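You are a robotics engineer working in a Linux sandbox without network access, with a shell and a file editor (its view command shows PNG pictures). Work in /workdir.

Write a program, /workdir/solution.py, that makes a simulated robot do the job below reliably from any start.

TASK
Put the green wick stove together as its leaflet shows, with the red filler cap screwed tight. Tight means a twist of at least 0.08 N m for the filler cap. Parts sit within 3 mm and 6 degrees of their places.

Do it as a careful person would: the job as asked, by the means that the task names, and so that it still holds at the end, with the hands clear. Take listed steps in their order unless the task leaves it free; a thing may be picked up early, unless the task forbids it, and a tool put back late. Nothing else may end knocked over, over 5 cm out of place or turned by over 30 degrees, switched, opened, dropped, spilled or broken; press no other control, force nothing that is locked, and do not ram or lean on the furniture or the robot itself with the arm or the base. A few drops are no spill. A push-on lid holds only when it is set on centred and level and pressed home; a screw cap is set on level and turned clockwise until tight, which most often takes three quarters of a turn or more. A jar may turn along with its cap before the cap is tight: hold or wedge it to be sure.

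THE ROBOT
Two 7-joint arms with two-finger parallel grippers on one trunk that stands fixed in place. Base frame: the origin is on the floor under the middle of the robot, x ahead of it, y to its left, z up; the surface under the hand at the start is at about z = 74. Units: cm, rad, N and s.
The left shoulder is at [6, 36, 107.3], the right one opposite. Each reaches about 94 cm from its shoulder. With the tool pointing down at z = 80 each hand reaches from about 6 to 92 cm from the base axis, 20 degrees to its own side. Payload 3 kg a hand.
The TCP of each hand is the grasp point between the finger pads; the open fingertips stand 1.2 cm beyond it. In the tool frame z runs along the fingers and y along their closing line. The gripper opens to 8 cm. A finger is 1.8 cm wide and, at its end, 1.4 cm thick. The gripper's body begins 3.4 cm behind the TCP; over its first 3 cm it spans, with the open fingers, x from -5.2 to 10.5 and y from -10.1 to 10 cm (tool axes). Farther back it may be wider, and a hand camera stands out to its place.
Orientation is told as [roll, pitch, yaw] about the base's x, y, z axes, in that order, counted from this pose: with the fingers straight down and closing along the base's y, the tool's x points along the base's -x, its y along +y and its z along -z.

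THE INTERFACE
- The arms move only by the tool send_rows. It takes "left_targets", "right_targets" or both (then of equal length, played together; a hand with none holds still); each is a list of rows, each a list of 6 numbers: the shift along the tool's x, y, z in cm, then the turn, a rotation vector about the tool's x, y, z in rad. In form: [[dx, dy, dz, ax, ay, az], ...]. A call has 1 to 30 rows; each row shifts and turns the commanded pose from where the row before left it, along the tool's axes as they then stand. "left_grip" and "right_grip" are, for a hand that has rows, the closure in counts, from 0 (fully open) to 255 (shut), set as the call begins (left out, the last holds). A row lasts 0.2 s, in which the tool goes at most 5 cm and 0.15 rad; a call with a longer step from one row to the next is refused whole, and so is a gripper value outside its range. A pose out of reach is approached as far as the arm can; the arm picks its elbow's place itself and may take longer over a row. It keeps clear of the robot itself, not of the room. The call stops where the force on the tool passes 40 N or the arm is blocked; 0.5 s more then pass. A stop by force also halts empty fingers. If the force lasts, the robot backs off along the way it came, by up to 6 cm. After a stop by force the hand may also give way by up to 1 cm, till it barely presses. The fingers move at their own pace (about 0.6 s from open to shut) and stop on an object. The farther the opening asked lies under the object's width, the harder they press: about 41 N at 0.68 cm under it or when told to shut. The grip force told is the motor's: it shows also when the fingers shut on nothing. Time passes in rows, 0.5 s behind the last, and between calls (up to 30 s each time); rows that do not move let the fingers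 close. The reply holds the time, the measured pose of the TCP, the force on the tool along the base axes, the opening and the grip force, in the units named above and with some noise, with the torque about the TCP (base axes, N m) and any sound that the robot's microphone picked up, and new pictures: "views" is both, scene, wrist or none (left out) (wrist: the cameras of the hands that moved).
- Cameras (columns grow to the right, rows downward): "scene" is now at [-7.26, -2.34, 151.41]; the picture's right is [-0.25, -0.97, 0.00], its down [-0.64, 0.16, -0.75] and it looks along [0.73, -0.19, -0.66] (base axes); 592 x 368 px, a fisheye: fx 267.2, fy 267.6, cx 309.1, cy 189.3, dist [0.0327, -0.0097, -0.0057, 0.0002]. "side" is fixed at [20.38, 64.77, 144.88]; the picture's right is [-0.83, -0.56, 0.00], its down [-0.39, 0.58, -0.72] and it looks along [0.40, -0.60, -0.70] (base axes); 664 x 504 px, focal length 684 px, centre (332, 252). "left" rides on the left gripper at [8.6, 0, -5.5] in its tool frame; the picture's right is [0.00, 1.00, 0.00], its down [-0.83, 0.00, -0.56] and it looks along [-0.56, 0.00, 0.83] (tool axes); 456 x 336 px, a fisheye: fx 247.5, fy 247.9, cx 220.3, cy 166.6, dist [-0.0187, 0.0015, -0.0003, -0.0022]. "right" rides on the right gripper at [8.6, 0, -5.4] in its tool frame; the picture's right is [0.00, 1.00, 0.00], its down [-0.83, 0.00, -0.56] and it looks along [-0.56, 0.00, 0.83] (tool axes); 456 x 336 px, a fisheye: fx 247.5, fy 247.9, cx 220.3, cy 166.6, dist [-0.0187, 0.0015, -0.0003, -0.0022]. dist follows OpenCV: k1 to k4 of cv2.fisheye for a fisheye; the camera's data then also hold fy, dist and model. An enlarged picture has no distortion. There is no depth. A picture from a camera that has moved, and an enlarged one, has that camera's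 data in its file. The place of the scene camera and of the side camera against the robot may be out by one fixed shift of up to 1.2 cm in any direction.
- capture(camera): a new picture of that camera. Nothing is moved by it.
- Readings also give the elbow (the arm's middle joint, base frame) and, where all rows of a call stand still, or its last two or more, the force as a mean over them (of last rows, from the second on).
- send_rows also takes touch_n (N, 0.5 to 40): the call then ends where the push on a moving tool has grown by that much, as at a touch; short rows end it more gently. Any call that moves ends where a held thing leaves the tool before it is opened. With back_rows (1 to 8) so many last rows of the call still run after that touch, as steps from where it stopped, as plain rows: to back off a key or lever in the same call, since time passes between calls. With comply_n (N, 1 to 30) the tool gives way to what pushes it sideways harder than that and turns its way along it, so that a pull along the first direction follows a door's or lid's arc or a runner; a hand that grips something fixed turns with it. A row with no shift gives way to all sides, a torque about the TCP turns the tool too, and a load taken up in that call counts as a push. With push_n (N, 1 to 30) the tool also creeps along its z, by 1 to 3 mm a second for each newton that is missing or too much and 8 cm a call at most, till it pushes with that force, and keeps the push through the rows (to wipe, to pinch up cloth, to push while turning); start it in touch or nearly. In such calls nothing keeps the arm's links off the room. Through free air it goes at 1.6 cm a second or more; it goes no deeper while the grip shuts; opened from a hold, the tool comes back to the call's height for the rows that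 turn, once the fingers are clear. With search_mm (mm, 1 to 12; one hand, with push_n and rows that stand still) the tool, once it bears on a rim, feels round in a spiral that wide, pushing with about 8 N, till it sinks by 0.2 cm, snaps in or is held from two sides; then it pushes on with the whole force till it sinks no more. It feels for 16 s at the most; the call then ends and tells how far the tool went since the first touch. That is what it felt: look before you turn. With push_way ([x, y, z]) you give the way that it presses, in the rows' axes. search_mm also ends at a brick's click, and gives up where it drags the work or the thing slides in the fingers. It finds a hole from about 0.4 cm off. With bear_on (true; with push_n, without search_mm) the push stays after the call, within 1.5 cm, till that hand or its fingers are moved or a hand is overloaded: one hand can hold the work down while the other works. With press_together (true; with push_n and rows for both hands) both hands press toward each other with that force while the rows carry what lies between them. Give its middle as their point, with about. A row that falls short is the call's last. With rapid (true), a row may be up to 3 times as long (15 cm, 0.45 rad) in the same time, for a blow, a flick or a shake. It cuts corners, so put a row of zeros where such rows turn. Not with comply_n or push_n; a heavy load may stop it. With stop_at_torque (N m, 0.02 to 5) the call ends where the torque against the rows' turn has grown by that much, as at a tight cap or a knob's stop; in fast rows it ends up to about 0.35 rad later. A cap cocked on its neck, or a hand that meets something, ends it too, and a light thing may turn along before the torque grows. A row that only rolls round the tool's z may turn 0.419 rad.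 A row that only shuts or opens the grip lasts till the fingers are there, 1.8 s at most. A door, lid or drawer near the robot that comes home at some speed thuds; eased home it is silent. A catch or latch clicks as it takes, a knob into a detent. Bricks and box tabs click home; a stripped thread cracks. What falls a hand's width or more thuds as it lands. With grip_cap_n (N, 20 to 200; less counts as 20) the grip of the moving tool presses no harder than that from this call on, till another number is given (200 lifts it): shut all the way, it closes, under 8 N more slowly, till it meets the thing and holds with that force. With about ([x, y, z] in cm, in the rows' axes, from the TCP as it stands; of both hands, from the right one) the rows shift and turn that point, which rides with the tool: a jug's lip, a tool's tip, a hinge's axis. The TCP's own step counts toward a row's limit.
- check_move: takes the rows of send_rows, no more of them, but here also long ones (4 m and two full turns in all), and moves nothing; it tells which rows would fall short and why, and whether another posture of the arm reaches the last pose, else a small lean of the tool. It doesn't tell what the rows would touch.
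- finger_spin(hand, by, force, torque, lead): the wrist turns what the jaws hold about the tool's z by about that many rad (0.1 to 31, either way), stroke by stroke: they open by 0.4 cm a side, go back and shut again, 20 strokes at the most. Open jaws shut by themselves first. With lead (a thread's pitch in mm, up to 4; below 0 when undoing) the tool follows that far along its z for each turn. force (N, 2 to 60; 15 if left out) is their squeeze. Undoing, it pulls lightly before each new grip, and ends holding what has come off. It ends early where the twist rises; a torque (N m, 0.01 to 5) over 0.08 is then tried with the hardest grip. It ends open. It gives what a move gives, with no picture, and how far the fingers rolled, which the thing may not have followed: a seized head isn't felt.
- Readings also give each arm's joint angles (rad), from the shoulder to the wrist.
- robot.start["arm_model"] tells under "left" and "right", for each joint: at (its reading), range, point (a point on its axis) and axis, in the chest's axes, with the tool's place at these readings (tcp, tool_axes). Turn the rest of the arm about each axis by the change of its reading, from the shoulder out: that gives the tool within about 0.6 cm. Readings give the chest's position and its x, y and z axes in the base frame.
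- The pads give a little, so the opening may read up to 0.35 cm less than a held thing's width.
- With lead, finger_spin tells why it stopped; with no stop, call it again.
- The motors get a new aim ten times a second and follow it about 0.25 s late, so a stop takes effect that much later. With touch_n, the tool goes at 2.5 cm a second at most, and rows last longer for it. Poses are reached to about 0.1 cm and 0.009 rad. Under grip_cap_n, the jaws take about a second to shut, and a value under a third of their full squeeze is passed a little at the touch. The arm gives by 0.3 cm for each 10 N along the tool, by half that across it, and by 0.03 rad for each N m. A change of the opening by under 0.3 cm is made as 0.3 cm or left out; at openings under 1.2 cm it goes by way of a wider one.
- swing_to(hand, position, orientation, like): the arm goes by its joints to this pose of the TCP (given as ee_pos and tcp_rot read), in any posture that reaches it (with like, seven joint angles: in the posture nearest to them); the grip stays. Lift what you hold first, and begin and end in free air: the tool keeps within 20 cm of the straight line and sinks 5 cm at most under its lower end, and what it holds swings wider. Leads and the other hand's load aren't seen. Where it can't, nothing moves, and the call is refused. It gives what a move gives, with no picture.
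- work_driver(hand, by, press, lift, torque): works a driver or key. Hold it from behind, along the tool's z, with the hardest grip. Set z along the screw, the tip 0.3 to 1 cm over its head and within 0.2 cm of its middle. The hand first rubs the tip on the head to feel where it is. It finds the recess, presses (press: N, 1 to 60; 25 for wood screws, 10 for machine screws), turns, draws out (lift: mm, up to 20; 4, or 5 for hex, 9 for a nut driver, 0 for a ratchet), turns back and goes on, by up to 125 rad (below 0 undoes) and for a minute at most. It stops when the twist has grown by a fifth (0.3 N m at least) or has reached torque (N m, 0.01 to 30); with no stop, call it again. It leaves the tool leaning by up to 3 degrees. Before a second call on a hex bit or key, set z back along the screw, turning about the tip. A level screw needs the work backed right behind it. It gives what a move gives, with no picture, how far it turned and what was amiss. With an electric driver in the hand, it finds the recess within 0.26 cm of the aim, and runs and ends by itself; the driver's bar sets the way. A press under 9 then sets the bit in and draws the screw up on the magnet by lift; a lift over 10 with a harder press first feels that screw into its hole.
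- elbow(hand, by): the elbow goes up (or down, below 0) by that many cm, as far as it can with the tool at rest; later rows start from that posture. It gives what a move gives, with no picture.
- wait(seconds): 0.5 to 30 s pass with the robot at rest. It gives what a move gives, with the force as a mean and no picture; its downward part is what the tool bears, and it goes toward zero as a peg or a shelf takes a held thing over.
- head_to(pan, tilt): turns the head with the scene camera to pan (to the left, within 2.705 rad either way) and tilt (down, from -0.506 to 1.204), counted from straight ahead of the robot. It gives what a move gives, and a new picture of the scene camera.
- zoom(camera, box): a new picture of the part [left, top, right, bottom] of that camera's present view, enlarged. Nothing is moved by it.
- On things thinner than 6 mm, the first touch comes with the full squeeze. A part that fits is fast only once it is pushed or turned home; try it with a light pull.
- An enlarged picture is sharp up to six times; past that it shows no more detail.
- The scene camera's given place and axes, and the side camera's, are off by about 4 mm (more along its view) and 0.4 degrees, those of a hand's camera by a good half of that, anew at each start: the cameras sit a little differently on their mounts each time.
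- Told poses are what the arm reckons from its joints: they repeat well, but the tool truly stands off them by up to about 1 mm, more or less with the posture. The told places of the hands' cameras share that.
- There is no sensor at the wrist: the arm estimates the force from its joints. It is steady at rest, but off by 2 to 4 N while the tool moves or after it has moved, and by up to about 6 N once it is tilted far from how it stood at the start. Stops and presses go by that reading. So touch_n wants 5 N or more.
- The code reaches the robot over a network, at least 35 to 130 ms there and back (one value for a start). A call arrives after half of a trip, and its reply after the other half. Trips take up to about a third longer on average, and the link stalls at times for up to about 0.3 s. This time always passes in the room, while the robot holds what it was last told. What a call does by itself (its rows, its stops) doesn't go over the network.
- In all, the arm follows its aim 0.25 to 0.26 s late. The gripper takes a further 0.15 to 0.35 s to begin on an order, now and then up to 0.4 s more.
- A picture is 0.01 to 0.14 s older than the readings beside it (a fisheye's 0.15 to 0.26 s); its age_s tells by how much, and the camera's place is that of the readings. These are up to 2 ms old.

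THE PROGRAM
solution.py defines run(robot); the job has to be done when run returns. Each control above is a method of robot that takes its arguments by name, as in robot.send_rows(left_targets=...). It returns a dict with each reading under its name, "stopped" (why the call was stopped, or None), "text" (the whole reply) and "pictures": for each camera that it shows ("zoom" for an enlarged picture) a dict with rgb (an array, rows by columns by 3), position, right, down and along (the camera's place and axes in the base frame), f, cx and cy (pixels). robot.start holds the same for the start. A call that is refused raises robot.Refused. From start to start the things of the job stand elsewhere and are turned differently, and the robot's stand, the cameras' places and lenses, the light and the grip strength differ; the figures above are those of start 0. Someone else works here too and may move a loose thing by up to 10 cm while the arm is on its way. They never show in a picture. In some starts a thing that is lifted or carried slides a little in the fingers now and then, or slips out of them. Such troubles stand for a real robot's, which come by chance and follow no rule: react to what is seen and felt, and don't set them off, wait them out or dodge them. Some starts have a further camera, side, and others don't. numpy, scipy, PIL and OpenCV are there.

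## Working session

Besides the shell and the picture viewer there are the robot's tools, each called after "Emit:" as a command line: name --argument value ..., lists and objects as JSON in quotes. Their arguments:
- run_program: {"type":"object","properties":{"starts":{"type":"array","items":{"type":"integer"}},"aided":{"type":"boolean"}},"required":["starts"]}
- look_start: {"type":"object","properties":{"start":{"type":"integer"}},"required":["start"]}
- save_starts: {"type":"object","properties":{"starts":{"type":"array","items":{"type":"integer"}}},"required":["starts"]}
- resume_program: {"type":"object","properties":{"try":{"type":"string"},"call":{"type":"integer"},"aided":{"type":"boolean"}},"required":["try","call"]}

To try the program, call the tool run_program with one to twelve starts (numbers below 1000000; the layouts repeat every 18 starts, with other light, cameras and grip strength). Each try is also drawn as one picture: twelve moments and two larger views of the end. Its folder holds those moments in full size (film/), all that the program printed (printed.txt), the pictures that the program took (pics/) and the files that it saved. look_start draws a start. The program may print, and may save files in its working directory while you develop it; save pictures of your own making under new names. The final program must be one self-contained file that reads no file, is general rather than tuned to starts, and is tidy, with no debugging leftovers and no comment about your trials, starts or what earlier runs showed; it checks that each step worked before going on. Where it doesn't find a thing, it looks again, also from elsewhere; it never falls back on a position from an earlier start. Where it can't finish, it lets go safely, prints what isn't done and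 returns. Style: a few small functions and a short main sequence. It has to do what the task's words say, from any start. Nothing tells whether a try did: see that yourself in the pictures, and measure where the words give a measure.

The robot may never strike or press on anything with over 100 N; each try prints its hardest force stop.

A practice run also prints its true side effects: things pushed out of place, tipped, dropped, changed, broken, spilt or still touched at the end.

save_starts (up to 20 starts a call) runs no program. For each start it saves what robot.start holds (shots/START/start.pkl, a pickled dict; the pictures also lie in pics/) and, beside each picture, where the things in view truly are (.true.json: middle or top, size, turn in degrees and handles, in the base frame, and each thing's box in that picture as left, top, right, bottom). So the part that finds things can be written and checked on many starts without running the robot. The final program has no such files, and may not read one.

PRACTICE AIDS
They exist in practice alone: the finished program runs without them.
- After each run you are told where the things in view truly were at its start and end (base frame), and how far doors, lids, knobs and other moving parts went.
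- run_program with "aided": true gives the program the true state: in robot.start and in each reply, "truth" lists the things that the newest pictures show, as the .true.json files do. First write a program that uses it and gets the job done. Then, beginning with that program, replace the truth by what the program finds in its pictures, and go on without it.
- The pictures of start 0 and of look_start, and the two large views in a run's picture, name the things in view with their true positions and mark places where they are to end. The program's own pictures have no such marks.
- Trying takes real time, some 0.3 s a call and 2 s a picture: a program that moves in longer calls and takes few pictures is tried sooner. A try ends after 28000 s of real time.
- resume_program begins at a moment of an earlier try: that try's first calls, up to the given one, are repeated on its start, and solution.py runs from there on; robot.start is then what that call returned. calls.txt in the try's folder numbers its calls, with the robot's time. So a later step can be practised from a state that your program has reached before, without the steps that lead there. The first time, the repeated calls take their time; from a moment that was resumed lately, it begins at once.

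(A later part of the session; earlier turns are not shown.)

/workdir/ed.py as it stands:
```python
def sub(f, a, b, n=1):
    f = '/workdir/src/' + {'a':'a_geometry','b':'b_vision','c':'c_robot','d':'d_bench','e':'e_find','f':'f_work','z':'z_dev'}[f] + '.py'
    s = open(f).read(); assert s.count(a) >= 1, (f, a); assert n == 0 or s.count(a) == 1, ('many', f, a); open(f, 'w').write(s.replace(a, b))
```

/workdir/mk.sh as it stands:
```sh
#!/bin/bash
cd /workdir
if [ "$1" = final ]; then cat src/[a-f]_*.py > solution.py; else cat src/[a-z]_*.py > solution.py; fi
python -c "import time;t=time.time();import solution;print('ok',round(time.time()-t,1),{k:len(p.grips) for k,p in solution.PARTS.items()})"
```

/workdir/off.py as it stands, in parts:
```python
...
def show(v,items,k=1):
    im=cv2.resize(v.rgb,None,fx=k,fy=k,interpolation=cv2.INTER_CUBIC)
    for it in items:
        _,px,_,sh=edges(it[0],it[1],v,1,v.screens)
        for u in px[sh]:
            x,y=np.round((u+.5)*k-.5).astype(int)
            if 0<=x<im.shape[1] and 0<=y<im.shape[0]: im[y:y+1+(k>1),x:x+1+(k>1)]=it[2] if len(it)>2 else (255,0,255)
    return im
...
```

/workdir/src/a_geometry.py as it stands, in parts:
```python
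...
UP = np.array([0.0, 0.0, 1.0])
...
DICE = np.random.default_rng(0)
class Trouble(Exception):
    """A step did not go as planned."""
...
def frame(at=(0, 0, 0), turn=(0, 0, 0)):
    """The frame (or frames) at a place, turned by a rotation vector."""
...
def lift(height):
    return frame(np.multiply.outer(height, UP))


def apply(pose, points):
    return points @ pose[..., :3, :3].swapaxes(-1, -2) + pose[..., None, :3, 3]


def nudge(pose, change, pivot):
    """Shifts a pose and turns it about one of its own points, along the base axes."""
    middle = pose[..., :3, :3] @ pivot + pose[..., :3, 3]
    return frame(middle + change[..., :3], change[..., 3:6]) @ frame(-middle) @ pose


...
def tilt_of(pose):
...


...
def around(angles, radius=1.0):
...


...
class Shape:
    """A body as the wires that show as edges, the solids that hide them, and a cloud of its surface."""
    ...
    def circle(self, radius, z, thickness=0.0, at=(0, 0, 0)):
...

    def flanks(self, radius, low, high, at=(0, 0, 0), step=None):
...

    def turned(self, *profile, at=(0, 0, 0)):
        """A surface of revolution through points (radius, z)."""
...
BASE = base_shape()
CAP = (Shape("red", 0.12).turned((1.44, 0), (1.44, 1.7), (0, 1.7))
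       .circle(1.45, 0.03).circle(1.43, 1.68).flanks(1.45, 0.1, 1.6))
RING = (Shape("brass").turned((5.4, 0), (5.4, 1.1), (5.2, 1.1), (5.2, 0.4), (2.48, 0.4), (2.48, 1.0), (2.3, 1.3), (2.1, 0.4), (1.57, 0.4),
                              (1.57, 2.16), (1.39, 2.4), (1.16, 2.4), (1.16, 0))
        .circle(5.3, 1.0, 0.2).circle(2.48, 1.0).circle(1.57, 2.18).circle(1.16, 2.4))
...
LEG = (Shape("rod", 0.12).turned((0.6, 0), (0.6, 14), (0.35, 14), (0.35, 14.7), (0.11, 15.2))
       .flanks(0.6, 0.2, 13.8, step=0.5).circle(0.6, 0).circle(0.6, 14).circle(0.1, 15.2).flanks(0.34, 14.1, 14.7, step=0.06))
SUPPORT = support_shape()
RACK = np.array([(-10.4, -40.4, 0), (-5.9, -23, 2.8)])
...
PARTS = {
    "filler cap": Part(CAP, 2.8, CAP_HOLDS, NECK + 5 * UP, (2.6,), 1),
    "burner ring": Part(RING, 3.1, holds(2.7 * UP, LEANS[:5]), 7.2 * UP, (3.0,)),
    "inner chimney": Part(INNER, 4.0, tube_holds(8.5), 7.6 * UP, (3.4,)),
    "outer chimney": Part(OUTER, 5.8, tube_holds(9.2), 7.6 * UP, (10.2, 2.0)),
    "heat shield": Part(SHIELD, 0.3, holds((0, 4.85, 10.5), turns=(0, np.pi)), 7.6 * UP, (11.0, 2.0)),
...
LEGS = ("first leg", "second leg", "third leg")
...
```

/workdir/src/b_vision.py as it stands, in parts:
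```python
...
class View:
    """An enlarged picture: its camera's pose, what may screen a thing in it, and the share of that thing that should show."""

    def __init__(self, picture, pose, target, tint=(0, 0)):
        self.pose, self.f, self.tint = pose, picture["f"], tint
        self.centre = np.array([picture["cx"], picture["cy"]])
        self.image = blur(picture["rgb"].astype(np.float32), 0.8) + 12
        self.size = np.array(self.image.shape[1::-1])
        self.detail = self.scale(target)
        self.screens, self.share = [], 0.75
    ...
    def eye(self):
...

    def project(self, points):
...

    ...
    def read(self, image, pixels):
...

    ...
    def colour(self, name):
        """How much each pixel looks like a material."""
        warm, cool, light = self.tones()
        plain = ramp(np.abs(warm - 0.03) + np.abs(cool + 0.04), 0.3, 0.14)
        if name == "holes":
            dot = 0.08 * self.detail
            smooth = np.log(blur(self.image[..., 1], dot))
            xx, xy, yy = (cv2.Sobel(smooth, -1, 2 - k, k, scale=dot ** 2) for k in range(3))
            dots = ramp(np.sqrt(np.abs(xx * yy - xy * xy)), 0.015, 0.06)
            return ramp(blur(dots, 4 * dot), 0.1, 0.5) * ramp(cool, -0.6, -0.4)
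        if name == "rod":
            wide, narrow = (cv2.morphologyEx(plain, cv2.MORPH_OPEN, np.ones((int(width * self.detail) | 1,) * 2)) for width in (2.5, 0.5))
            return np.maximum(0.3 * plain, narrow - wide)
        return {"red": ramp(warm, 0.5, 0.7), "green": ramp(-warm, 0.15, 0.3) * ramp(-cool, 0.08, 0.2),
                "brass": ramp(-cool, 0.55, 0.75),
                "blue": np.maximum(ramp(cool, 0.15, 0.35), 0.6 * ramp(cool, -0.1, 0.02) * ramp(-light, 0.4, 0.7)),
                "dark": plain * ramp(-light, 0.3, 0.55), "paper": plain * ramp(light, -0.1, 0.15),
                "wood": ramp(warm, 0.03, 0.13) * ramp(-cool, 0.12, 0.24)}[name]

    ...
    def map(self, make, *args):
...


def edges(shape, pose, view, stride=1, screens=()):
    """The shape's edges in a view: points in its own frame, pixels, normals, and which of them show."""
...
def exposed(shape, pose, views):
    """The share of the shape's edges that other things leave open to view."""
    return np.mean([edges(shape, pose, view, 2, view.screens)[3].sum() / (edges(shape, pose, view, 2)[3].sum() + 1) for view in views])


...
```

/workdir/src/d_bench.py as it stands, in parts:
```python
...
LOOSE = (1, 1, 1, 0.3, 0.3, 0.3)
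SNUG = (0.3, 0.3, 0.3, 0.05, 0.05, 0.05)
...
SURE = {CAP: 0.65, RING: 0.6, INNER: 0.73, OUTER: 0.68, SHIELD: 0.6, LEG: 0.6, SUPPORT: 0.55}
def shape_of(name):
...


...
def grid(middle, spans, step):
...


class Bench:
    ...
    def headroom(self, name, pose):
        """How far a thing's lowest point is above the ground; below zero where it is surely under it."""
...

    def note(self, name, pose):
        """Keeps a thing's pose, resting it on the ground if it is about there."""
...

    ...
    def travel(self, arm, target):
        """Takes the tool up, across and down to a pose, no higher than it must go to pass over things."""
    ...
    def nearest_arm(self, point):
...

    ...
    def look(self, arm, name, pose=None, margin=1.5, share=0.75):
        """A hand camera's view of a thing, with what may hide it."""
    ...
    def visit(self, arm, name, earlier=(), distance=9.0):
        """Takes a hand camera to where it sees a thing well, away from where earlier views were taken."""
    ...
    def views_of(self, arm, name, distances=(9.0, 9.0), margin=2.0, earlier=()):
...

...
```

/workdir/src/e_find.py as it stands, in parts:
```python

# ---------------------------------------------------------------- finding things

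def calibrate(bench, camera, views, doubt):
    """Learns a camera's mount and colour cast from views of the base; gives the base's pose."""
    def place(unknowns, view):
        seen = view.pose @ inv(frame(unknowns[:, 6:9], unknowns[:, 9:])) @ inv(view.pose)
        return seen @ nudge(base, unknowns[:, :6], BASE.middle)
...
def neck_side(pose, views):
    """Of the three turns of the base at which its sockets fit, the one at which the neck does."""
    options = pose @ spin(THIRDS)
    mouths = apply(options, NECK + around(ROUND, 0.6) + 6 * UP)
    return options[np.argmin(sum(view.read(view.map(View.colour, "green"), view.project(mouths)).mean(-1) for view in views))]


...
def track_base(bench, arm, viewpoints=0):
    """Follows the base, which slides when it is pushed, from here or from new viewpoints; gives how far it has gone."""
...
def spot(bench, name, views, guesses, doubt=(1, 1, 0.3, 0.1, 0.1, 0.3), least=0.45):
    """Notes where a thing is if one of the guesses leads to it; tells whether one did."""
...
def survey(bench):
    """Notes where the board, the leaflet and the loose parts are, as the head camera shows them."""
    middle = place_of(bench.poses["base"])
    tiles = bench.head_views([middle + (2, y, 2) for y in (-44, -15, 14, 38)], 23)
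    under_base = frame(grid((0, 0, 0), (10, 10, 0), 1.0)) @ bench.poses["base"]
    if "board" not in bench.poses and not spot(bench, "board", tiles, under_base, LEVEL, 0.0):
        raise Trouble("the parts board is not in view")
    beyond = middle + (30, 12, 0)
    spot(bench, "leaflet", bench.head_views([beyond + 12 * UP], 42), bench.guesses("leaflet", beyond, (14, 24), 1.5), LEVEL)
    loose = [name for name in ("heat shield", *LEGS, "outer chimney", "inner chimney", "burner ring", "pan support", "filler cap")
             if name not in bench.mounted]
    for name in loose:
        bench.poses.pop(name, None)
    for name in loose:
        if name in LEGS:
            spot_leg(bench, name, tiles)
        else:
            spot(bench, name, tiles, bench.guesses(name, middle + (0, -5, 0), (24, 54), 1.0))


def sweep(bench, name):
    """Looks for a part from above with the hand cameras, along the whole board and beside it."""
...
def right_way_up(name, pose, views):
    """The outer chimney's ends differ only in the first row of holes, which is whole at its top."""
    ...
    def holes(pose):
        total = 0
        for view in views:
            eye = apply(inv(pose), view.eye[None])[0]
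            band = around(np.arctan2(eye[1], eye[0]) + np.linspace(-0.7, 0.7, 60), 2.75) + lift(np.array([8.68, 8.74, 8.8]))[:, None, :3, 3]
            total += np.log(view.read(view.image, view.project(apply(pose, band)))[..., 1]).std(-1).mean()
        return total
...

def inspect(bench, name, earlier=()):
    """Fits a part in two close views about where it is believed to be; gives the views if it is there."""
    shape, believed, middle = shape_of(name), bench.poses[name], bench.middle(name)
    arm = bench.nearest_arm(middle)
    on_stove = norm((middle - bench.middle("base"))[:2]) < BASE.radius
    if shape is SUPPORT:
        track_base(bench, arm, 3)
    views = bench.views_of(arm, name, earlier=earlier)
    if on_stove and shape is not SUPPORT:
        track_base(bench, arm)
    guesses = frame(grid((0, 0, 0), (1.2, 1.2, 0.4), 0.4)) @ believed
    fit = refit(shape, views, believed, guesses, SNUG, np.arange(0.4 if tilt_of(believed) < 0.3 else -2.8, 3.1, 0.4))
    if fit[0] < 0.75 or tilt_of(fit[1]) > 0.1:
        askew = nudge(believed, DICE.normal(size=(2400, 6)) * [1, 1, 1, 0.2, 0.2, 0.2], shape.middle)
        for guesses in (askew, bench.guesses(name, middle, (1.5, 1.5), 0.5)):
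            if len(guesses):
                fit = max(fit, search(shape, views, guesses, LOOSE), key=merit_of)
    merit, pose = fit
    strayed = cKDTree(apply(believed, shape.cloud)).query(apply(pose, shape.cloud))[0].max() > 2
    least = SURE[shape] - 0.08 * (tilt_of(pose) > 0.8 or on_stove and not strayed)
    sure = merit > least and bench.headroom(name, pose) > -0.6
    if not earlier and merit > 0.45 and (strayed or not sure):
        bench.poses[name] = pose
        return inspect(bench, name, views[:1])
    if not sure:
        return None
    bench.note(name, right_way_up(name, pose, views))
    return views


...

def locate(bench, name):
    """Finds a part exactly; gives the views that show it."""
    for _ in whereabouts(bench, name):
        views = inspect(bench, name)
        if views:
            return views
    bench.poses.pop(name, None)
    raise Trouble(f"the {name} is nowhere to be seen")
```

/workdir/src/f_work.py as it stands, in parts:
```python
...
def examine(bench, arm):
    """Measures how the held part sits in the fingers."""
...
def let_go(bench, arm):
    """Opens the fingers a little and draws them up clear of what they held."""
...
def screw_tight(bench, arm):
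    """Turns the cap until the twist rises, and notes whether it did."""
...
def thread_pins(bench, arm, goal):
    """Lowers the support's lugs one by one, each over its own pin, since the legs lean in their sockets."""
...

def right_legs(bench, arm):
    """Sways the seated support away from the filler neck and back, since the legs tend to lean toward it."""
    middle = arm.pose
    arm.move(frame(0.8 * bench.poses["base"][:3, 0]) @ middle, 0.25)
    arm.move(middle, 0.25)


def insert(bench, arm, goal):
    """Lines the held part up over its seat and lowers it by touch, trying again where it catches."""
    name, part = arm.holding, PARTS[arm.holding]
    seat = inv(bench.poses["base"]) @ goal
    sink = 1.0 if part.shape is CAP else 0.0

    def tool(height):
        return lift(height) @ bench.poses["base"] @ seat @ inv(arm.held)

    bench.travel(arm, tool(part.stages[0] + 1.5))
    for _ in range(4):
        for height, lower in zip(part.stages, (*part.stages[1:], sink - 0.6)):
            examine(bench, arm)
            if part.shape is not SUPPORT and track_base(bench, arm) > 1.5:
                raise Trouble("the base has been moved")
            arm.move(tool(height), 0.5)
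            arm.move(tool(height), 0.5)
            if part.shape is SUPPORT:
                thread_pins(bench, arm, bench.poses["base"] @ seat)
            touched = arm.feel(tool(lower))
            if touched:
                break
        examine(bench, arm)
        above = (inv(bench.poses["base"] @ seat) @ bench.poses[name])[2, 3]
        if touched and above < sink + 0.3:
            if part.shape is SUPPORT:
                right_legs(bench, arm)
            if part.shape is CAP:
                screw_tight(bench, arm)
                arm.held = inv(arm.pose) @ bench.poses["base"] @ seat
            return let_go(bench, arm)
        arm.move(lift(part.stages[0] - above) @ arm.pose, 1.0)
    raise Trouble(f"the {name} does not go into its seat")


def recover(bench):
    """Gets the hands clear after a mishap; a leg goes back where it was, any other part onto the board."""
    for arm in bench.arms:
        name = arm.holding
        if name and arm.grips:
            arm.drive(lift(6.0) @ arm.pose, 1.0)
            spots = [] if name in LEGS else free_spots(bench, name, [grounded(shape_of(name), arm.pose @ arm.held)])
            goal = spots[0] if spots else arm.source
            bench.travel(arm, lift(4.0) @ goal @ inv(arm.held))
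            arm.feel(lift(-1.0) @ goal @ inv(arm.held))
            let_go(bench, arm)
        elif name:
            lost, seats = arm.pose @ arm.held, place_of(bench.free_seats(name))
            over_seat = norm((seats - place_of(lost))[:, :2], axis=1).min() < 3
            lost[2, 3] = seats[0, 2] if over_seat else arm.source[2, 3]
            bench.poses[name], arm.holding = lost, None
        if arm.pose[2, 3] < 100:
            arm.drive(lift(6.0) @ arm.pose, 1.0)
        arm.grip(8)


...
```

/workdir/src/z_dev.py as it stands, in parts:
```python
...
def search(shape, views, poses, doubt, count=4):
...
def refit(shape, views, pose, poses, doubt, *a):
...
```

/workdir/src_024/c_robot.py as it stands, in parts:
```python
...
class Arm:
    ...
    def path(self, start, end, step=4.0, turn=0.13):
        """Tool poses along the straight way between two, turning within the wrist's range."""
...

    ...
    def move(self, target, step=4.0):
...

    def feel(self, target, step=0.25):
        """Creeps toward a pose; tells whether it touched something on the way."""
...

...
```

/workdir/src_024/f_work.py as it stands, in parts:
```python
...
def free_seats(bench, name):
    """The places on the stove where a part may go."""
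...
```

```bash
cd /workdir && cat > /tmp/e5.py <<'E'
import sys,re; sys.path.insert(0,'/workdir')
from ed import sub
f=open('src/f_work.py').read()
old=f[f.index('def right_legs'):f.index('def recover')]
sub('f',old,'''def right_legs(bench, arm):
    """Sways the seated support to one side and back, which stands the legs upright in their sockets."""
    middle = arm.pose
    arm.move(frame(0.8 * bench.poses["base"][:3, 0]) @ middle, 0.25)
    arm.move(middle, 0.25)


def lower(bench, arm, seat, lowest):
    """Lines the held part up over its seat and lowers it stage by stage; tells whether it came to bear."""
    part = PARTS[arm.holding]
    for height, deeper in zip(part.stages, (*part.stages[1:], lowest)):
        examine(bench, arm)
        if part.shape is not SUPPORT and track_base(bench, arm) > 1.5:
            raise Trouble("the base has been moved")
        goal = bench.poses["base"] @ seat
        for _ in range(2):
            arm.move(lift(height) @ goal @ inv(arm.held), 0.5)
        if part.shape is SUPPORT:
            thread_pins(bench, arm, goal)
        if arm.feel(lift(deeper) @ goal @ inv(arm.held)):
            return True
    return False


def insert(bench, arm, goal):
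    """Brings the held part into its seat and makes it fast there, trying again where it catches."""
    name, part = arm.holding, PARTS[arm.holding]
    seat = inv(bench.poses["base"]) @ goal
    thread = 1.0 if part.shape is CAP else 0.0
    bench.travel(arm, lift(part.stages[0] + 1.5) @ goal @ inv(arm.held))
    for _ in range(4):
        bears = lower(bench, arm, seat, thread - 0.6)
        examine(bench, arm)
        above = (inv(bench.poses["base"] @ seat) @ bench.poses[name])[2, 3]
        if bears and above < thread + 0.3:
            break
        arm.move(lift(part.stages[0] - above) @ arm.pose, 1.0)
    else:
        raise Trouble(f"the {name} does not go into its seat")
    if part.shape is CAP:
        screw_tight(bench, arm)
        arm.held = inv(arm.pose) @ bench.poses["base"] @ seat
    if part.shape is SUPPORT:
        right_legs(bench, arm)
    let_go(bench, arm)


''')
e=open('src/e_find.py').read()
old=e[e.index('def inspect('):e.index('def locate')]
sub('e',old,'''def fit_nearby(bench, name, views):
    """Gives (merit, pose) for a part about where it is believed to be: as it was, askew, or fallen over."""
    shape, believed = shape_of(name), bench.poses[name]
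    slides = np.arange(0.4 if tilt_of(believed) < 0.3 else -2.8, 3.1, 0.4)
    fit = refit(shape, views, believed, frame(grid((0, 0, 0), (1.2, 1.2, 0.4), 0.4)) @ believed, SNUG, slides)
    if fit[0] < 0.75 or tilt_of(fit[1]) > 0.1:
        askew = nudge(believed, DICE.normal(size=(2400, 6)) * [1, 1, 1, 0.2, 0.2, 0.2], shape.middle)
        for guesses in (askew, bench.guesses(name, bench.middle(name), (1.5, 1.5), 0.5)):
            if len(guesses):
                fit = max(fit, search(shape, views, guesses, LOOSE), key=merit_of)
    return fit


def inspect(bench, name, earlier=()):
    """Fits a part in two close views, and in two more if there is doubt; gives the views if it is there."""
    shape, believed = shape_of(name), bench.poses[name]
    arm = bench.nearest_arm(bench.middle(name))
    on_stove = norm((bench.middle(name) - bench.middle("base"))[:2]) < BASE.radius
    if shape is SUPPORT:
        track_base(bench, arm, viewpoints=3)
    views = bench.views_of(arm, name, earlier=earlier)
    if on_stove and shape is not SUPPORT:
        track_base(bench, arm)
    merit, pose = fit_nearby(bench, name, views)
    strayed = cKDTree(apply(believed, shape.cloud)).query(apply(pose, shape.cloud))[0].max() > 2
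    least = SURE[shape] - 0.08 * (tilt_of(pose) > 0.8 or on_stove and not strayed)
    sure = merit > least and bench.headroom(name, pose) > -0.6
    if not earlier and merit > 0.45 and (strayed or not sure):
        bench.poses[name] = pose
        return inspect(bench, name, views[:1])
    if not sure:
        return None
    bench.note(name, right_way_up(name, pose, views))
    return views


def whereabouts(bench, name):
    """Tries one idea after another of where a part is: as noted, near there, on the board, in its seat, or elsewhere."""
    if name in bench.poses:
        yield
        for span in (14, 20):
            middle = bench.middle(name)
            arm = bench.nearest_arm(middle)
            bench.visit(arm, name, distance=span + 2)
            if spot(bench, name, [bench.look(arm, name, margin=span)], bench.guesses(name, middle, (span, span), 0.7)):
                yield
    survey(bench)
    if name in bench.poses:
        yield
    for seat in bench.free_seats(name):
        bench.poses[name] = seat
        yield
    del bench.poses[name]
    yield from sweep(bench, name)


''')
sub('a','''RING = (Shape("brass").turned((5.4, 0), (5.4, 1.1), (5.2, 1.1), (5.2, 0.4), (2.48, 0.4), (2.48, 1.0), (2.3, 1.3), (2.1, 0.4), (1.57, 0.4),
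                              (1.57, 2.16), (1.39, 2.4), (1.16, 2.4), (1.16, 0))''','''RING = (Shape("brass").turned((5.4, 0), (5.4, 1.1), (5.2, 1.1), (5.2, 0.4), (2.48, 0.4), (2.48, 1.0), (2.3, 1.3),
                              (2.1, 0.4), (1.57, 0.4), (1.57, 2.16), (1.39, 2.4), (1.16, 2.4), (1.16, 0))''')
sub('a','''       .flanks(0.6, 0.2, 13.8, step=0.5).circle(0.6, 0).circle(0.6, 14).circle(0.1, 15.2).flanks(0.34, 14.1, 14.7, step=0.06))''',
'''       .flanks(0.6, 0.2, 13.8, step=0.5).circle(0.6, 0).circle(0.6, 14).circle(0.1, 15.2)
       .flanks(0.34, 14.1, 14.7, step=0.06))''')
sub('b','"""An enlarged picture: its camera\'s pose, what may screen a thing in it, and the share of that thing that should show."""','"""An enlarged picture: its camera\'s pose, what may screen a thing in it, and the share of it that should show."""')
sub('b','''            wide, narrow = (cv2.morphologyEx(plain, cv2.MORPH_OPEN, np.ones((int(width * self.detail) | 1,) * 2)) for width in (2.5, 0.5))
''','''            wide, narrow = (cv2.morphologyEx(plain, cv2.MORPH_OPEN, np.ones((int(width * self.detail) | 1,) * 2))
                            for width in (2.5, 0.5))
''')
sub('b','''    return np.mean([edges(shape, pose, view, 2, view.screens)[3].sum() / (edges(shape, pose, view, 2)[3].sum() + 1) for view in views])''',
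'''    return np.mean([edges(shape, pose, view, 2, view.screens)[3].sum() / (edges(shape, pose, view, 2)[3].sum() + 1)
                    for view in views])''')
sub('e','''    return options[np.argmin(sum(view.read(view.map(View.colour, "green"), view.project(mouths)).mean(-1) for view in views))]''',
'''    green = sum(view.read(view.map(View.colour, "green"), view.project(mouths)).mean(-1) for view in views)
    return options[green.argmin()]''')
sub('e','''    loose = [name for name in ("heat shield", *LEGS, "outer chimney", "inner chimney", "burner ring", "pan support", "filler cap")
             if name not in bench.mounted]
''','''    loose = [name for name in SURVEY_ORDER if name not in bench.mounted]
''')
sub('e','''# ---------------------------------------------------------------- finding things

''','''# ---------------------------------------------------------------- finding things

SURVEY_ORDER = ("heat shield", *LEGS, "outer chimney", "inner chimney", "burner ring", "pan support", "filler cap")


''')
sub('e','''            band = around(np.arctan2(eye[1], eye[0]) + np.linspace(-0.7, 0.7, 60), 2.75) + lift(np.array([8.68, 8.74, 8.8]))[:, None, :3, 3]
''','''            arc = around(np.arctan2(eye[1], eye[0]) + np.linspace(-0.7, 0.7, 60), 2.75)
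            band = arc + np.outer([8.68, 8.74, 8.8], UP)[:, None]
''')
E
python /tmp/e5.py && ./mk.sh && awk 'length>125{print FILENAME":"FNR": "length}' src/[a-f]_*.py; grep -n "'inspect'\|who" src/z_dev.py | cut -c1-120; sed -n 1,25p sim.py | cut -c1-160
```

```text
ok 0.4 {'filler cap': 59, 'burner ring': 15, 'inner chimney': 79, 'outer chimney': 68, 'heat shield': 54, 'pan support': 26, 'first leg': 65, 'second leg': 65, 'third leg': 65}
46:    who = _tb.extract_stack()[-3].name; n = _draw(shape, r[1], views, who); poses = poses.reshape(-1, 4, 4)
47:    if who != 'spot' or len(views) < 3: _keep(n, shape, views, dict(who=who, pose=r[1], merit=r[0], doubt=doubt, star
48:    _log(f'  #{n} {who} {_NAMES[id(shape)]} {r[0]:.2f}', _cmp(shape, r[1], views))
59:        who = _tb.extract_stack()[-2].name; n = _draw(shape, r[1], views[-1:], who) if len(views) == 1 else 0
60:        if n: _keep(n, shape, views, dict(who=who, pose=r[1], merit=r[0], doubt=doubt, start=pose))
61:        if n: _log(f'  #{n} {who} {_NAMES[id(shape)]} {r[0]:.2f}', _cmp(shape, r[1], views[-1:]))
# offline planner check on the true layouts (no robot, can_pass always true)
from rp import *
import json
class FakeLink:
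    def __init__(s,start): s.readings=dict(start); s.robot=s; s.start=start
    Refused=KeyError
def mkbench(s):
    start=pickle.load(open(f'shots/{s}/start.pkl','rb'))
    class R: pass
    r=R(); r.start=start; b=Bench(r); T={}
    for f in glob.glob(f'shots/{s}/pics/*.true.json'):
        for t in json.load(open(f))['things']: T[t['name']]=t
    for f in glob.glob(f'runs/01*_start{s}/o/0[0-6]*.pkl'):
        for v in pickle.load(open(f,'rb'))['views']:
            for t in v['truth'] or []: T.setdefault(t['name'],t)
    t=T['stove base']; base=frame([*t['centre'][:2],74.9],UP*np.radians(t['yaw']+90))
    b.poses['base']=b.poses['board']=base
    b.poses['leaflet']=frame(place_of(base)+(33,12,-.9))
    for k,l in enumerate(LEGS): b.poses[l]=base@frame(RACK_HOLES[k])
    for n in ORDER:
        if n in LEGS: continue
        if n not in T: print('  missing',n); continue
        t=T[n]; sh=shape_of(n); c=np.array(t['centre'])
        if t['tilt']>60: R_=spin(np.radians(YAW.get((s,n),t['yaw']+90)))@pitch(np.pi/2)
        elif t['tilt']>3: R_=base@frame(-place_of(base))@pitch(np.radians(t['tilt'])); R_[:3,3]=0
```

```bash
cd /workdir && python -c "
from ed import sub
sub('z',\"who = _tb.extract_stack()[-3].name;\",\"who = _tb.extract_stack()[-3].name.replace('fit_nearby', 'inspect');\")" && ./mk.sh && df -h /workdir | tail -1 && du -sh runs
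```

```text
ok 0.3 {'filler cap': 59, 'burner ring': 15, 'inner chimney': 79, 'outer chimney': 68, 'heat shield': 54, 'pan support': 26, 'first leg': 65, 'second leg': 65, 'third leg': 65}
/dev/vda        252G  7.7G   74G  10% /
6.1G	runs
```

Emit:
run_program --starts '[18,19,23,24,25,26,28,29,31]' --aided true

```text
start 18: the program ran to its end; ended at 820 s after 547 calls; force stops 0; side effects: none; picture: runs/027_start18/film.png
truly, at the start (base frame, cm): stove base middle [57.4, -4.5, 79.3], turned -91.0 degrees; burner ring middle [53.3, 12.1, 76.1], turned -91.0 degrees; inner chimney middle [53.4, -47.0, 79.1], turned 24.0 degrees; outer chimney middle [46.0, -22.3, 79.5], turned 165.0 degrees; heat shield middle [68.8, -34.1, 80.1], turned -82.0 degrees; stove leg middle [48.8, -30.3, 82.5], turned -91.0 degrees; stove leg middle [48.7, -36.1, 82.5], turned -91.0 degrees; stove leg middle [48.5, -41.9, 82.5], turned -91.0 degrees; pan support middle [62.0, 32.6, 76.1], turned 94.0 degrees; filler cap middle [48.2, 23.7, 75.7], turned 125.0 degrees; stove parts board middle [57.4, -4.5, 75.8], turned -91.0 degrees; sieve disc middle [69.5, -58.5, 75.0], turned -90.0 degrees
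truly, at the end (base frame, cm): stove base middle [57.4, -4.5, 79.3], turned -92.0 degrees; burner ring middle [57.4, -4.4, 83.3], turned -86.0 degrees; inner chimney middle [57.4, -4.5, 86.7], turned -36.0 degrees; outer chimney middle [57.5, -4.3, 87.1], turned 172.0 degrees; heat shield middle [57.4, -4.4, 87.7], turned -40.0 degrees; stove leg middle [65.3, -4.7, 87.5], turned 137.0 degrees; stove leg middle [53.6, 2.6, 87.5], turned -73.0 degrees; stove leg middle [53.1, -11.3, 87.5], turned -76.0 degrees; pan support middle [57.0, -3.7, 95.1], turned 28.0 degrees; filler cap middle [50.0, -4.2, 80.8], turned 134.0 degrees
The stove is assembled.

start 19: the program ran to its end; ended at 980 s after 649 calls; force stops 0; side effects: none; picture: runs/027_start19/film.png
truly, at the start (base frame, cm): stove base middle [61.6, -4.6, 79.3], turned -88.0 degrees; burner ring middle [56.7, 11.8, 76.1], turned -88.0 degrees; inner chimney middle [50.9, -24.6, 79.1], turned 32.0 degrees; outer chimney middle [80.8, -22.3, 76.9], turned 86.0 degrees; heat shield middle [65.1, -36.0, 80.1], turned 30.0 degrees; stove leg middle [54.3, -30.8, 82.5], turned -88.0 degrees; stove leg middle [54.5, -36.6, 82.5], turned -88.0 degrees; stove leg middle [54.7, -42.4, 82.5], turned -88.0 degrees; pan support middle [55.1, 32.0, 76.1], turned 17.0 degrees; filler cap middle [74.3, 19.0, 75.3], turned 93.0 degrees; sieve disc middle [74.5, -58.5, 75.0], turned -90.0 degrees; stove parts board middle [61.6, -4.6, 75.8], turned -88.0 degrees
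truly, at the end (base frame, cm): stove base middle [61.6, -4.6, 79.3], turned -89.0 degrees; burner ring middle [61.7, -4.6, 83.3], turned -87.0 degrees; inner chimney middle [61.6, -4.6, 86.7], turned -55.0 degrees; outer chimney middle [61.7, -4.8, 87.1], turned -57.0 degrees; heat shield middle [61.6, -4.5, 87.7], turned 56.0 degrees; stove leg middle [69.6, -4.4, 87.5], turned 137.0 degrees; stove leg middle [57.4, 2.3, 87.5], turned -68.0 degrees; stove leg middle [57.7, -11.6, 87.5], turned -70.0 degrees; pan support middle [61.2, -3.8, 95.1], turned 31.0 degrees; filler cap middle [54.2, -4.8, 80.8], turned 77.0 degrees
Trouble: the filler cap is no longer where it was.
The stove is assembled.

start 23: the program ran to its end; ended at 964 s after 588 calls; force stops 0; side effects: none; picture: runs/027_start23/film.png
truly, at the start (base frame, cm): stove base middle [77.6, 1.3, 79.3], turned -92.0 degrees; burner ring middle [73.6, 17.9, 76.1], turned -92.0 degrees; inner chimney middle [71.0, -16.2, 79.1], turned -148.0 degrees; outer chimney middle [82.3, -17.4, 79.5], turned -134.0 degrees; heat shield middle [85.0, -31.4, 80.1], turned 134.0 degrees; stove leg middle [68.8, -24.5, 82.5], turned -92.0 degrees; stove leg middle [68.7, -30.3, 82.5], turned -92.0 degrees; stove leg middle [68.5, -36.1, 82.5], turned -92.0 degrees; pan support middle [75.2, 40.1, 76.1], turned -65.0 degrees; filler cap middle [91.2, 17.8, 75.4], turned -31.0 degrees; stove parts board middle [77.6, 1.3, 75.8], turned -92.0 degrees
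truly, at the end (base frame, cm): stove base middle [77.6, 1.3, 79.3], turned -92.0 degrees; burner ring middle [77.6, 1.3, 83.3], turned -82.0 degrees; inner chimney middle [77.6, 1.4, 86.7], turned -69.0 degrees; outer chimney middle [77.5, 1.3, 87.1], turned -74.0 degrees; heat shield middle [77.6, 1.3, 87.7], turned 102.0 degrees; stove leg middle [85.6, 1.0, 87.5], turned 33.0 degrees; stove leg middle [73.8, 8.3, 87.5], turned 28.0 degrees; stove leg middle [73.4, -5.5, 87.5], turned -83.0 degrees; pan support middle [77.2, 2.1, 95.1], turned 28.0 degrees; filler cap middle [70.2, 1.5, 80.8], turned 162.0 degrees
The stove is assembled.

start 24: the program ran to its end; ended at 964 s after 622 calls; force stops 0; side effects: none; picture: runs/027_start24/film.png
truly, at the start (base frame, cm): stove base middle [62.6, -1.3, 79.3], turned -91.0 degrees; burner ring middle [52.4, 18.0, 76.1], turned 82.0 degrees; inner chimney middle [65.6, -19.7, 79.1], turned 78.0 degrees; outer chimney middle [81.2, -19.4, 76.9], turned -80.0 degrees; heat shield middle [73.1, -34.1, 80.1], turned -57.0 degrees; stove leg middle [54.4, -27.2, 82.5], turned -91.0 degrees; stove leg middle [54.3, -33.0, 82.5], turned -91.0 degrees; stove leg middle [54.3, -38.8, 82.5], turned -91.0 degrees; pan support middle [58.3, 38.2, 76.1], turned 50.0 degrees; filler cap middle [74.1, 15.5, 75.7], turned 67.0 degrees; stove parts board middle [62.6, -1.3, 75.8], turned -91.0 degrees; sieve disc middle [74.5, -53.5, 75.0], turned -90.0 degrees
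truly, at the end (base frame, cm): stove base middle [62.6, -1.2, 79.3], turned -91.0 degrees; burner ring middle [62.7, -1.2, 83.3], turned 66.0 degrees; inner chimney middle [62.6, -1.2, 86.7], turned 79.0 degrees; outer chimney middle [62.6, -1.3, 87.1], turned -152.0 degrees; heat shield middle [62.7, -1.2, 87.7], turned -50.0 degrees; stove leg middle [70.5, -1.4, 87.5], turned 136.0 degrees; stove leg middle [58.6, 5.8, 87.5], turned 176.0 degrees; stove leg middle [58.4, -8.1, 87.5], turned -73.0 degrees; pan support middle [62.2, -0.4, 95.1], turned 29.0 degrees; filler cap middle [55.2, -1.1, 80.8], turned 133.0 degrees
The stove is assembled.

start 25: the program ran to its end; ended at 884 s after 582 calls; force stops 0; side effects: none; picture: runs/027_start25/film.png
truly, at the start (base frame, cm): stove base middle [46.5, -9.2, 79.3], turned -91.0 degrees; burner ring middle [42.3, 7.4, 76.1], turned -91.0 degrees; inner chimney middle [30.3, -54.9, 76.0], turned 132.0 degrees; outer chimney middle [53.5, -29.9, 79.5], turned 81.0 degrees; heat shield middle [46.2, -41.0, 80.1], turned -17.0 degrees; stove leg middle [38.0, -35.0, 82.5], turned -91.0 degrees; stove leg middle [37.9, -40.8, 82.5], turned -91.0 degrees; stove leg middle [37.8, -46.6, 82.5], turned -91.0 degrees; pan support middle [41.9, 23.9, 76.1], turned -80.0 degrees; filler cap middle [52.3, 5.9, 75.7], turned 31.0 degrees; stove parts board middle [46.5, -9.2, 75.8], turned -91.0 degrees; stove leaflet middle [74.2, 10.6, 87.3], turned -87.0 degrees
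truly, at the end (base frame, cm): stove base middle [46.4, -9.1, 79.3], turned -92.0 degrees; burner ring middle [46.4, -9.1, 83.3], turned -115.0 degrees; inner chimney middle [46.4, -9.0, 86.7], turned 94.0 degrees; outer chimney middle [46.4, -9.1, 87.1], turned 155.0 degrees; heat shield middle [46.4, -9.1, 87.7], turned -83.0 degrees; stove leg middle [54.3, -9.3, 87.5], turned 137.0 degrees; stove leg middle [42.6, -2.1, 87.5], turned -77.0 degrees; stove leg middle [42.1, -15.9, 87.5], turned -48.0 degrees; pan support middle [47.3, -9.2, 95.1], turned -92.0 degrees; filler cap middle [39.0, -8.9, 80.8], turned 105.0 degrees
The stove is assembled.

start 26: the program ran to its end; ended at 1029 s after 656 calls; force stops 0; side effects: none; picture: runs/027_start26/film.png
truly, at the start (base frame, cm): stove base middle [51.4, -1.0, 79.3], turned -89.0 degrees; burner ring middle [46.7, 15.4, 76.1], turned -89.0 degrees; inner chimney middle [34.2, -32.3, 75.9], turned -95.0 degrees; outer chimney middle [65.9, -20.5, 79.1], turned 159.0 degrees; heat shield middle [53.0, -35.9, 80.1], turned -79.0 degrees; stove leg middle [43.7, -27.1, 82.5], turned -89.0 degrees; stove leg middle [43.7, -32.9, 82.5], turned -89.0 degrees; stove leg middle [43.8, -38.7, 82.5], turned -89.0 degrees; pan support middle [54.1, 35.4, 76.1], turned -100.0 degrees; filler cap middle [62.7, 15.3, 75.7], turned 14.0 degrees; stove leaflet middle [83.5, 14.5, 87.3], turned -83.0 degrees; sieve disc middle [64.5, -53.5, 75.0], turned -90.0 degrees; stove parts board middle [51.4, -1.0, 75.8], turned -89.0 degrees
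truly, at the end (base frame, cm): stove base middle [51.4, -1.0, 79.3], turned -90.0 degrees; burner ring middle [51.4, -1.0, 83.3], turned -84.0 degrees; inner chimney middle [51.4, -0.9, 86.7], turned -16.0 degrees; outer chimney middle [51.5, -1.0, 87.1], turned -125.0 degrees; heat shield middle [51.4, -1.1, 87.7], turned -33.0 degrees; stove leg middle [59.4, -0.9, 87.5], turned 32.0 degrees; stove leg middle [47.2, 5.9, 87.5], turned 175.0 degrees; stove leg middle [47.4, -8.0, 87.5], turned -65.0 degrees; pan support middle [52.3, -1.0, 95.1], turned -89.0 degrees; filler cap middle [44.0, -1.1, 80.8], turned 111.0 degrees
The stove is assembled.

start 28: the program ran to its end; ended at 1358 s after 929 calls; force stops 0; side effects: none; picture: runs/027_start28/film.png
truly, at the start (base frame, cm): stove base middle [56.5, -4.5, 79.3], turned -90.0 degrees; burner ring middle [52.0, 12.0, 76.1], turned -90.0 degrees; inner chimney middle [38.2, -22.7, 76.0], turned 85.0 degrees; outer chimney middle [55.8, -54.0, 76.8], turned -178.0 degrees; heat shield middle [65.3, -28.8, 80.1], turned 127.0 degrees; stove leg middle [48.5, -30.5, 82.5], turned -90.0 degrees; stove leg middle [48.5, -36.3, 82.5], turned -90.0 degrees; stove leg middle [48.5, -42.1, 82.5], turned -90.0 degrees; pan support middle [55.7, 32.4, 76.1], turned 14.0 degrees; filler cap middle [69.4, 14.5, 75.5], turned -124.0 degrees; stove leaflet middle [87.4, 12.4, 87.3], turned -101.0 degrees; stove parts board middle [56.5, -4.5, 75.8], turned -90.0 degrees
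truly, at the end (base frame, cm): stove base middle [56.5, -4.5, 79.3], turned -90.0 degrees; burner ring middle [56.4, -4.5, 83.3], turned -87.0 degrees; inner chimney middle [56.5, -4.4, 86.7], turned -148.0 degrees; outer chimney middle [56.5, -4.4, 87.1], turned 16.0 degrees; heat shield middle [56.4, -4.5, 87.7], turned 165.0 degrees; stove leg middle [64.3, -4.5, 87.5], turned 131.0 degrees; stove leg middle [52.3, 2.5, 87.5], turned -78.0 degrees; stove leg middle [52.3, -11.4, 87.5], turned -74.0 degrees; pan support middle [55.9, -3.7, 95.1], turned 30.0 degrees; filler cap middle [49.1, -4.5, 80.8], turned 141.0 degrees
Trouble: the left hand did not get there: out of reach.
Trouble: the left hand did not get there: out of reach.
Trouble: the left hand did not get there: out of reach.
Trouble: the left hand did not get there: out of reach.
Trouble: the left hand did not get there: out of reach.
Trouble: the left hand did not get there: out of reach.
Trouble: the left hand did not get there: out of reach.
Trouble: the left hand did not get there: out of reach.
The stove is assembled.

start 29: the program ran to its end; ended at 981 s after 626 calls; force stops 0; side effects: none; picture: runs/027_start29/film.png
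truly, at the start (base frame, cm): stove base middle [50.8, -0.1, 79.3], turned -88.0 degrees; burner ring middle [45.6, 16.2, 76.1], turned -88.0 degrees; inner chimney middle [47.0, -42.4, 79.1], turned -152.0 degrees; outer chimney middle [54.9, -17.1, 79.5], turned -133.0 degrees; heat shield middle [53.1, -27.6, 80.1], turned -88.0 degrees; stove leg middle [43.8, -26.4, 82.5], turned -88.0 degrees; stove leg middle [44.0, -32.2, 82.5], turned -88.0 degrees; stove leg middle [44.3, -38.0, 82.5], turned -88.0 degrees; pan support middle [52.8, 33.1, 76.1], turned -88.0 degrees; filler cap middle [64.6, -16.6, 75.4], turned -78.0 degrees; stove leaflet middle [81.7, 16.4, 87.3], turned -76.0 degrees; stove parts board middle [50.8, -0.1, 75.8], turned -88.0 degrees; sieve disc middle [64.5, -53.5, 75.0], turned -90.0 degrees; pulp bag middle [78.5, -53.5, 77.2], turned -90.0 degrees
truly, at the end (base frame, cm): stove base middle [50.7, -0.1, 79.3], turned -87.0 degrees; burner ring middle [50.7, -0.1, 83.3], turned -83.0 degrees; inner chimney middle [50.6, -0.2, 86.7], turned -44.0 degrees; outer chimney middle [50.7, -0.1, 87.1], turned 19.0 degrees; heat shield middle [50.6, -0.1, 87.7], turned -62.0 degrees; stove leg middle [58.6, 0.3, 87.5], turned 142.0 degrees; stove leg middle [46.3, 6.6, 87.5], turned -66.0 degrees; stove leg middle [46.9, -7.2, 87.5], turned -63.0 degrees; pan support middle [51.5, -0.1, 95.1], turned -87.0 degrees; filler cap middle [43.3, -0.5, 80.8], turned 145.0 degrees
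Trouble: the right hand did not get there: stopped in row 5 (right hand): the held thing left the tool; the commanded pose is now the measured one.
The stove is assembled.

start 31: the program ran to its end; ended at 885 s after 586 calls; force stops 0; side effects: none; picture: runs/027_start31/film.png
truly, at the start (base frame, cm): stove base middle [54.1, -9.2, 79.3], turned -90.0 degrees; burner ring middle [49.7, 7.4, 76.1], turned -90.0 degrees; inner chimney middle [50.8, -30.2, 79.1], turned -120.0 degrees; outer chimney middle [47.7, -58.5, 76.9], turned -169.0 degrees; heat shield middle [65.2, -43.1, 80.1], turned -58.0 degrees; stove leg middle [45.9, -35.1, 82.5], turned -90.0 degrees; stove leg middle [45.8, -40.9, 82.5], turned -90.0 degrees; stove leg middle [45.8, -46.7, 82.5], turned -90.0 degrees; pan support middle [50.5, 29.4, 76.1], turned -27.0 degrees; filler cap middle [60.9, 9.1, 75.7], turned 32.0 degrees; stove leaflet middle [83.6, 7.1, 87.3], turned -85.0 degrees; stove parts board middle [54.1, -9.2, 75.8], turned -90.0 degrees
truly, at the end (base frame, cm): stove base middle [54.1, -9.2, 79.3], turned -91.0 degrees; burner ring middle [54.0, -9.1, 83.3], turned -76.0 degrees; inner chimney middle [54.0, -9.1, 86.7], turned -132.0 degrees; outer chimney middle [54.2, -9.2, 87.1], turned -34.0 degrees; heat shield middle [54.1, -9.1, 87.7], turned -26.0 degrees; stove leg middle [62.0, -9.2, 87.5], turned 27.0 degrees; stove leg middle [50.1, -2.2, 87.5], turned 178.0 degrees; stove leg middle [49.9, -16.0, 87.5], turned -53.0 degrees; pan support middle [55.0, -9.1, 95.1], turned -91.0 degrees; filler cap middle [46.7, -9.1, 80.8], turned 130.0 degrees
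The stove is assembled.
```

```bash
cd /workdir; python t22.py 027 | cut -c1-150; grep -n -E "TROUBLE|plan |check|recover|let_go" runs/027_start28/log.txt | cut -c1-230 | head -42
```

```text
027_start18 fil 0.4 | bur 1.0 | inn 0.0 | out 2.2 | hea 1.0 [-0.  1.] | pan 0.2 [0.2 0.1] | legs 1.2 0.6 0.6
027_start19 fil 0.7 | bur 1.0 | inn 0.0 | out 2.2 | hea 1.0 [0. 1.] | pan 0.7 [0.6 0.3] | legs 0.6 0.9 0.2
027_start23 fil 0.6 | bur 0.0 | inn 1.0 | out 1.0 | hea 0.0 [0. 0.] | pan 0.2 [0.2 0.1] | legs 0.2 0.8 0.4
027_start24 fil 0.3 | bur 1.0 | inn 0.0 | out 1.0 | hea 1.0 [1. 0.] | pan 0.4 [0.4 0.1] | legs 1.2 1.2 0.9
027_start25 fil 0.6 | bur 0.0 | inn 1.0 | out 0.0 | hea 0.0 [0. 0.] | pan 0.7 [ 0.  -0.7] | legs 1.2 0.8 0.6
027_start26 fil 1.0 | bur 0.0 | inn 1.0 | out 1.0 | hea 1.0 [ 0. -1.] | pan 0.2 [ 0.  -0.2] | legs 1.0 2.0 0.7
027_start28 fil 0.0 | bur 1.0 | inn 1.0 | out 1.0 | hea 1.0 [-1.  0.] | pan 1.5 [-1.5  0.2] | legs 2.0 2.1 2.0
027_start29 fil 0.2 | bur 0.0 | inn 1.4 | out 0.0 | hea 1.0 [-1.   0.1] | pan 1.1 [-1.  -0.4] | legs 0.9 0.4 1.7
027_start31 fil 0.3 | bur 1.4 | inn 1.4 | out 1.0 | hea 1.0 [-0.  1.] | pan 1.2 [-0.   1.2] | legs 1.7 1.2 1.0
28:[67 108s] plan filler cap left spot grip [ 0.12 -0.    1.77] 24.0 pick [69.86 14.56 76.33] lean 8 heading 1 wound 1.1 place [65.7  17.94 76.67] lean 24 heading -135 wound -1.3
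36:[90 149s] let_go
39:[99 158s] plan filler cap left final grip [0.  0.  1.8] 0.0 pick [65.56 17.79 76.71] lean 0 heading -75 wound -0.2 place [49.12 -4.57 81.69] lean 0 heading -29 wound 1.0
53:[129 245s] let_go
59:[155 284s] plan burner ring left final grip [-0.   0.   2.7] 0.0 pick [52.05 12.01 77.63] lean 0 heading -79 wound -0.1 place [56.47 -4.56 84.78] lean 0 heading -75 wound 0.2
70:[183 318s] let_go
78:[210 363s] plan inner chimney left spot grip [0.  0.  6.5] 45.0 pick [ 35.93 -22.59  75.92] lean 45 heading -185 wound -1.3 place [47.48 14.13 81.4 ] lean 45 heading -30 wound 0.7
86:[233 400s] let_go
89:[242 409s] plan inner chimney left final grip [-0.   0.   6.5] 0.0 pick [47.5  14.15 81.41] lean 0 heading -76 wound -0.1 place [56.45 -4.55 88.98] lean 0 heading -90 wound -0.1
100:[270 445s] let_go
108:[291 479s] plan outer chimney right spot grip [ 0.  -0.   7.9] 45.0 pick [ 55.82 -57.4   76.75] lean 45 heading -88 wound -1.9 place [ 61.88 -43.18  82.8 ] lean 45 heading 105 wound 1.2
116:[314 515s] let_go
119:[324 525s] plan outer chimney right final grip [ 0.  -0.   7.2] 0.0 pick [ 61.88 -43.25  82.11] lean 0 heading 49 wound 0.2 place [56.44 -4.58 89.68] lean 0 heading 75 wound -0.0
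133:[360 574s] let_go
139:[385 615s] plan heat shield right final grip [ 2.43  4.2  10.8 ] 0.0 pick [ 69.18 -31.72  85.67] lean 0 heading 54 wound 0.1 place [61.39 -4.44 93.28] lean 0 heading 90 wound 0.3
153:[421 664s] let_go
159:[440 685s] plan first leg right final grip [ 0.   0.  12.4] 0.0 pick [ 48.49 -30.59  87.3 ] lean 0 heading -57 wound -1.9 place [64.44 -4.59 92.28] lean 0 heading 165 wound 1.6
170:[468 728s] let_go
176:[487 750s] plan second leg right final grip [-0.   0.  12.4] 0.0 pick [ 48.46 -36.38  87.3 ] lean 0 heading -63 wound -1.9 place [52.49  2.38 92.3 ] lean 0 heading -45 wound -2.3
187:[515 792s] let_go
193:[540 828s] plan third leg right final grip [ 0.   0.  12.4] 0.0 pick [ 48.47 -42.19  87.3 ] lean 0 heading 39 wound 0.0 place [ 52.62 -11.45  92.29] lean 0 heading 60 wound -0.2
204:[568 866s] let_go
213:[602 912s] plan pan support left final grip [-4.8  -0.    2.15] 0.0 pick [57.12 26.87 77.11] lean 0 heading -76 wound -0.4 place [58.97 -8.66 96.02] lean 0 heading -60 wound 0.4
225:[637 956s] TROUBLE the left hand did not get there: out of reach
226:[639 959s] TROUBLE the left hand did not get there: out of reach
228:[646 974s] let_go
229:[649 978s] recover
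242:[707 1056s] plan pan support left final grip [ 2.4  -4.16  2.15] 0.0 pick [59.35 19.2  77.15] lean 0 heading -60 wound 0.0 place [58.99 -8.66 96.02] lean 0 heading -60 wound 0.4
266:[765 1128s] TROUBLE the left hand did not get there: out of reach
267:[767 1130s] TROUBLE the left hand did not get there: out of reach
268:[769 1132s] TROUBLE the left hand did not get there: out of reach
269:[771 1134s] TROUBLE the left hand did not get there: out of reach
271:[778 1148s] let_go
272:[781 1151s] recover
289:[859 1260s] plan pan support left final grip [ 2.4  -4.16  2.15] 0.0 pick [61.13 17.43 77.09] lean 0 heading -60 wound 0.1 place [58.97 -8.64 96.02] lean 0 heading -60 wound 0.4
299:[893 1307s] TROUBLE the left hand did not get there: out of reach
300:[896 1311s] recover
302:[897 1312s] TROUBLE the left hand did not get there: out of reach
303:[900 1314s] recover
```

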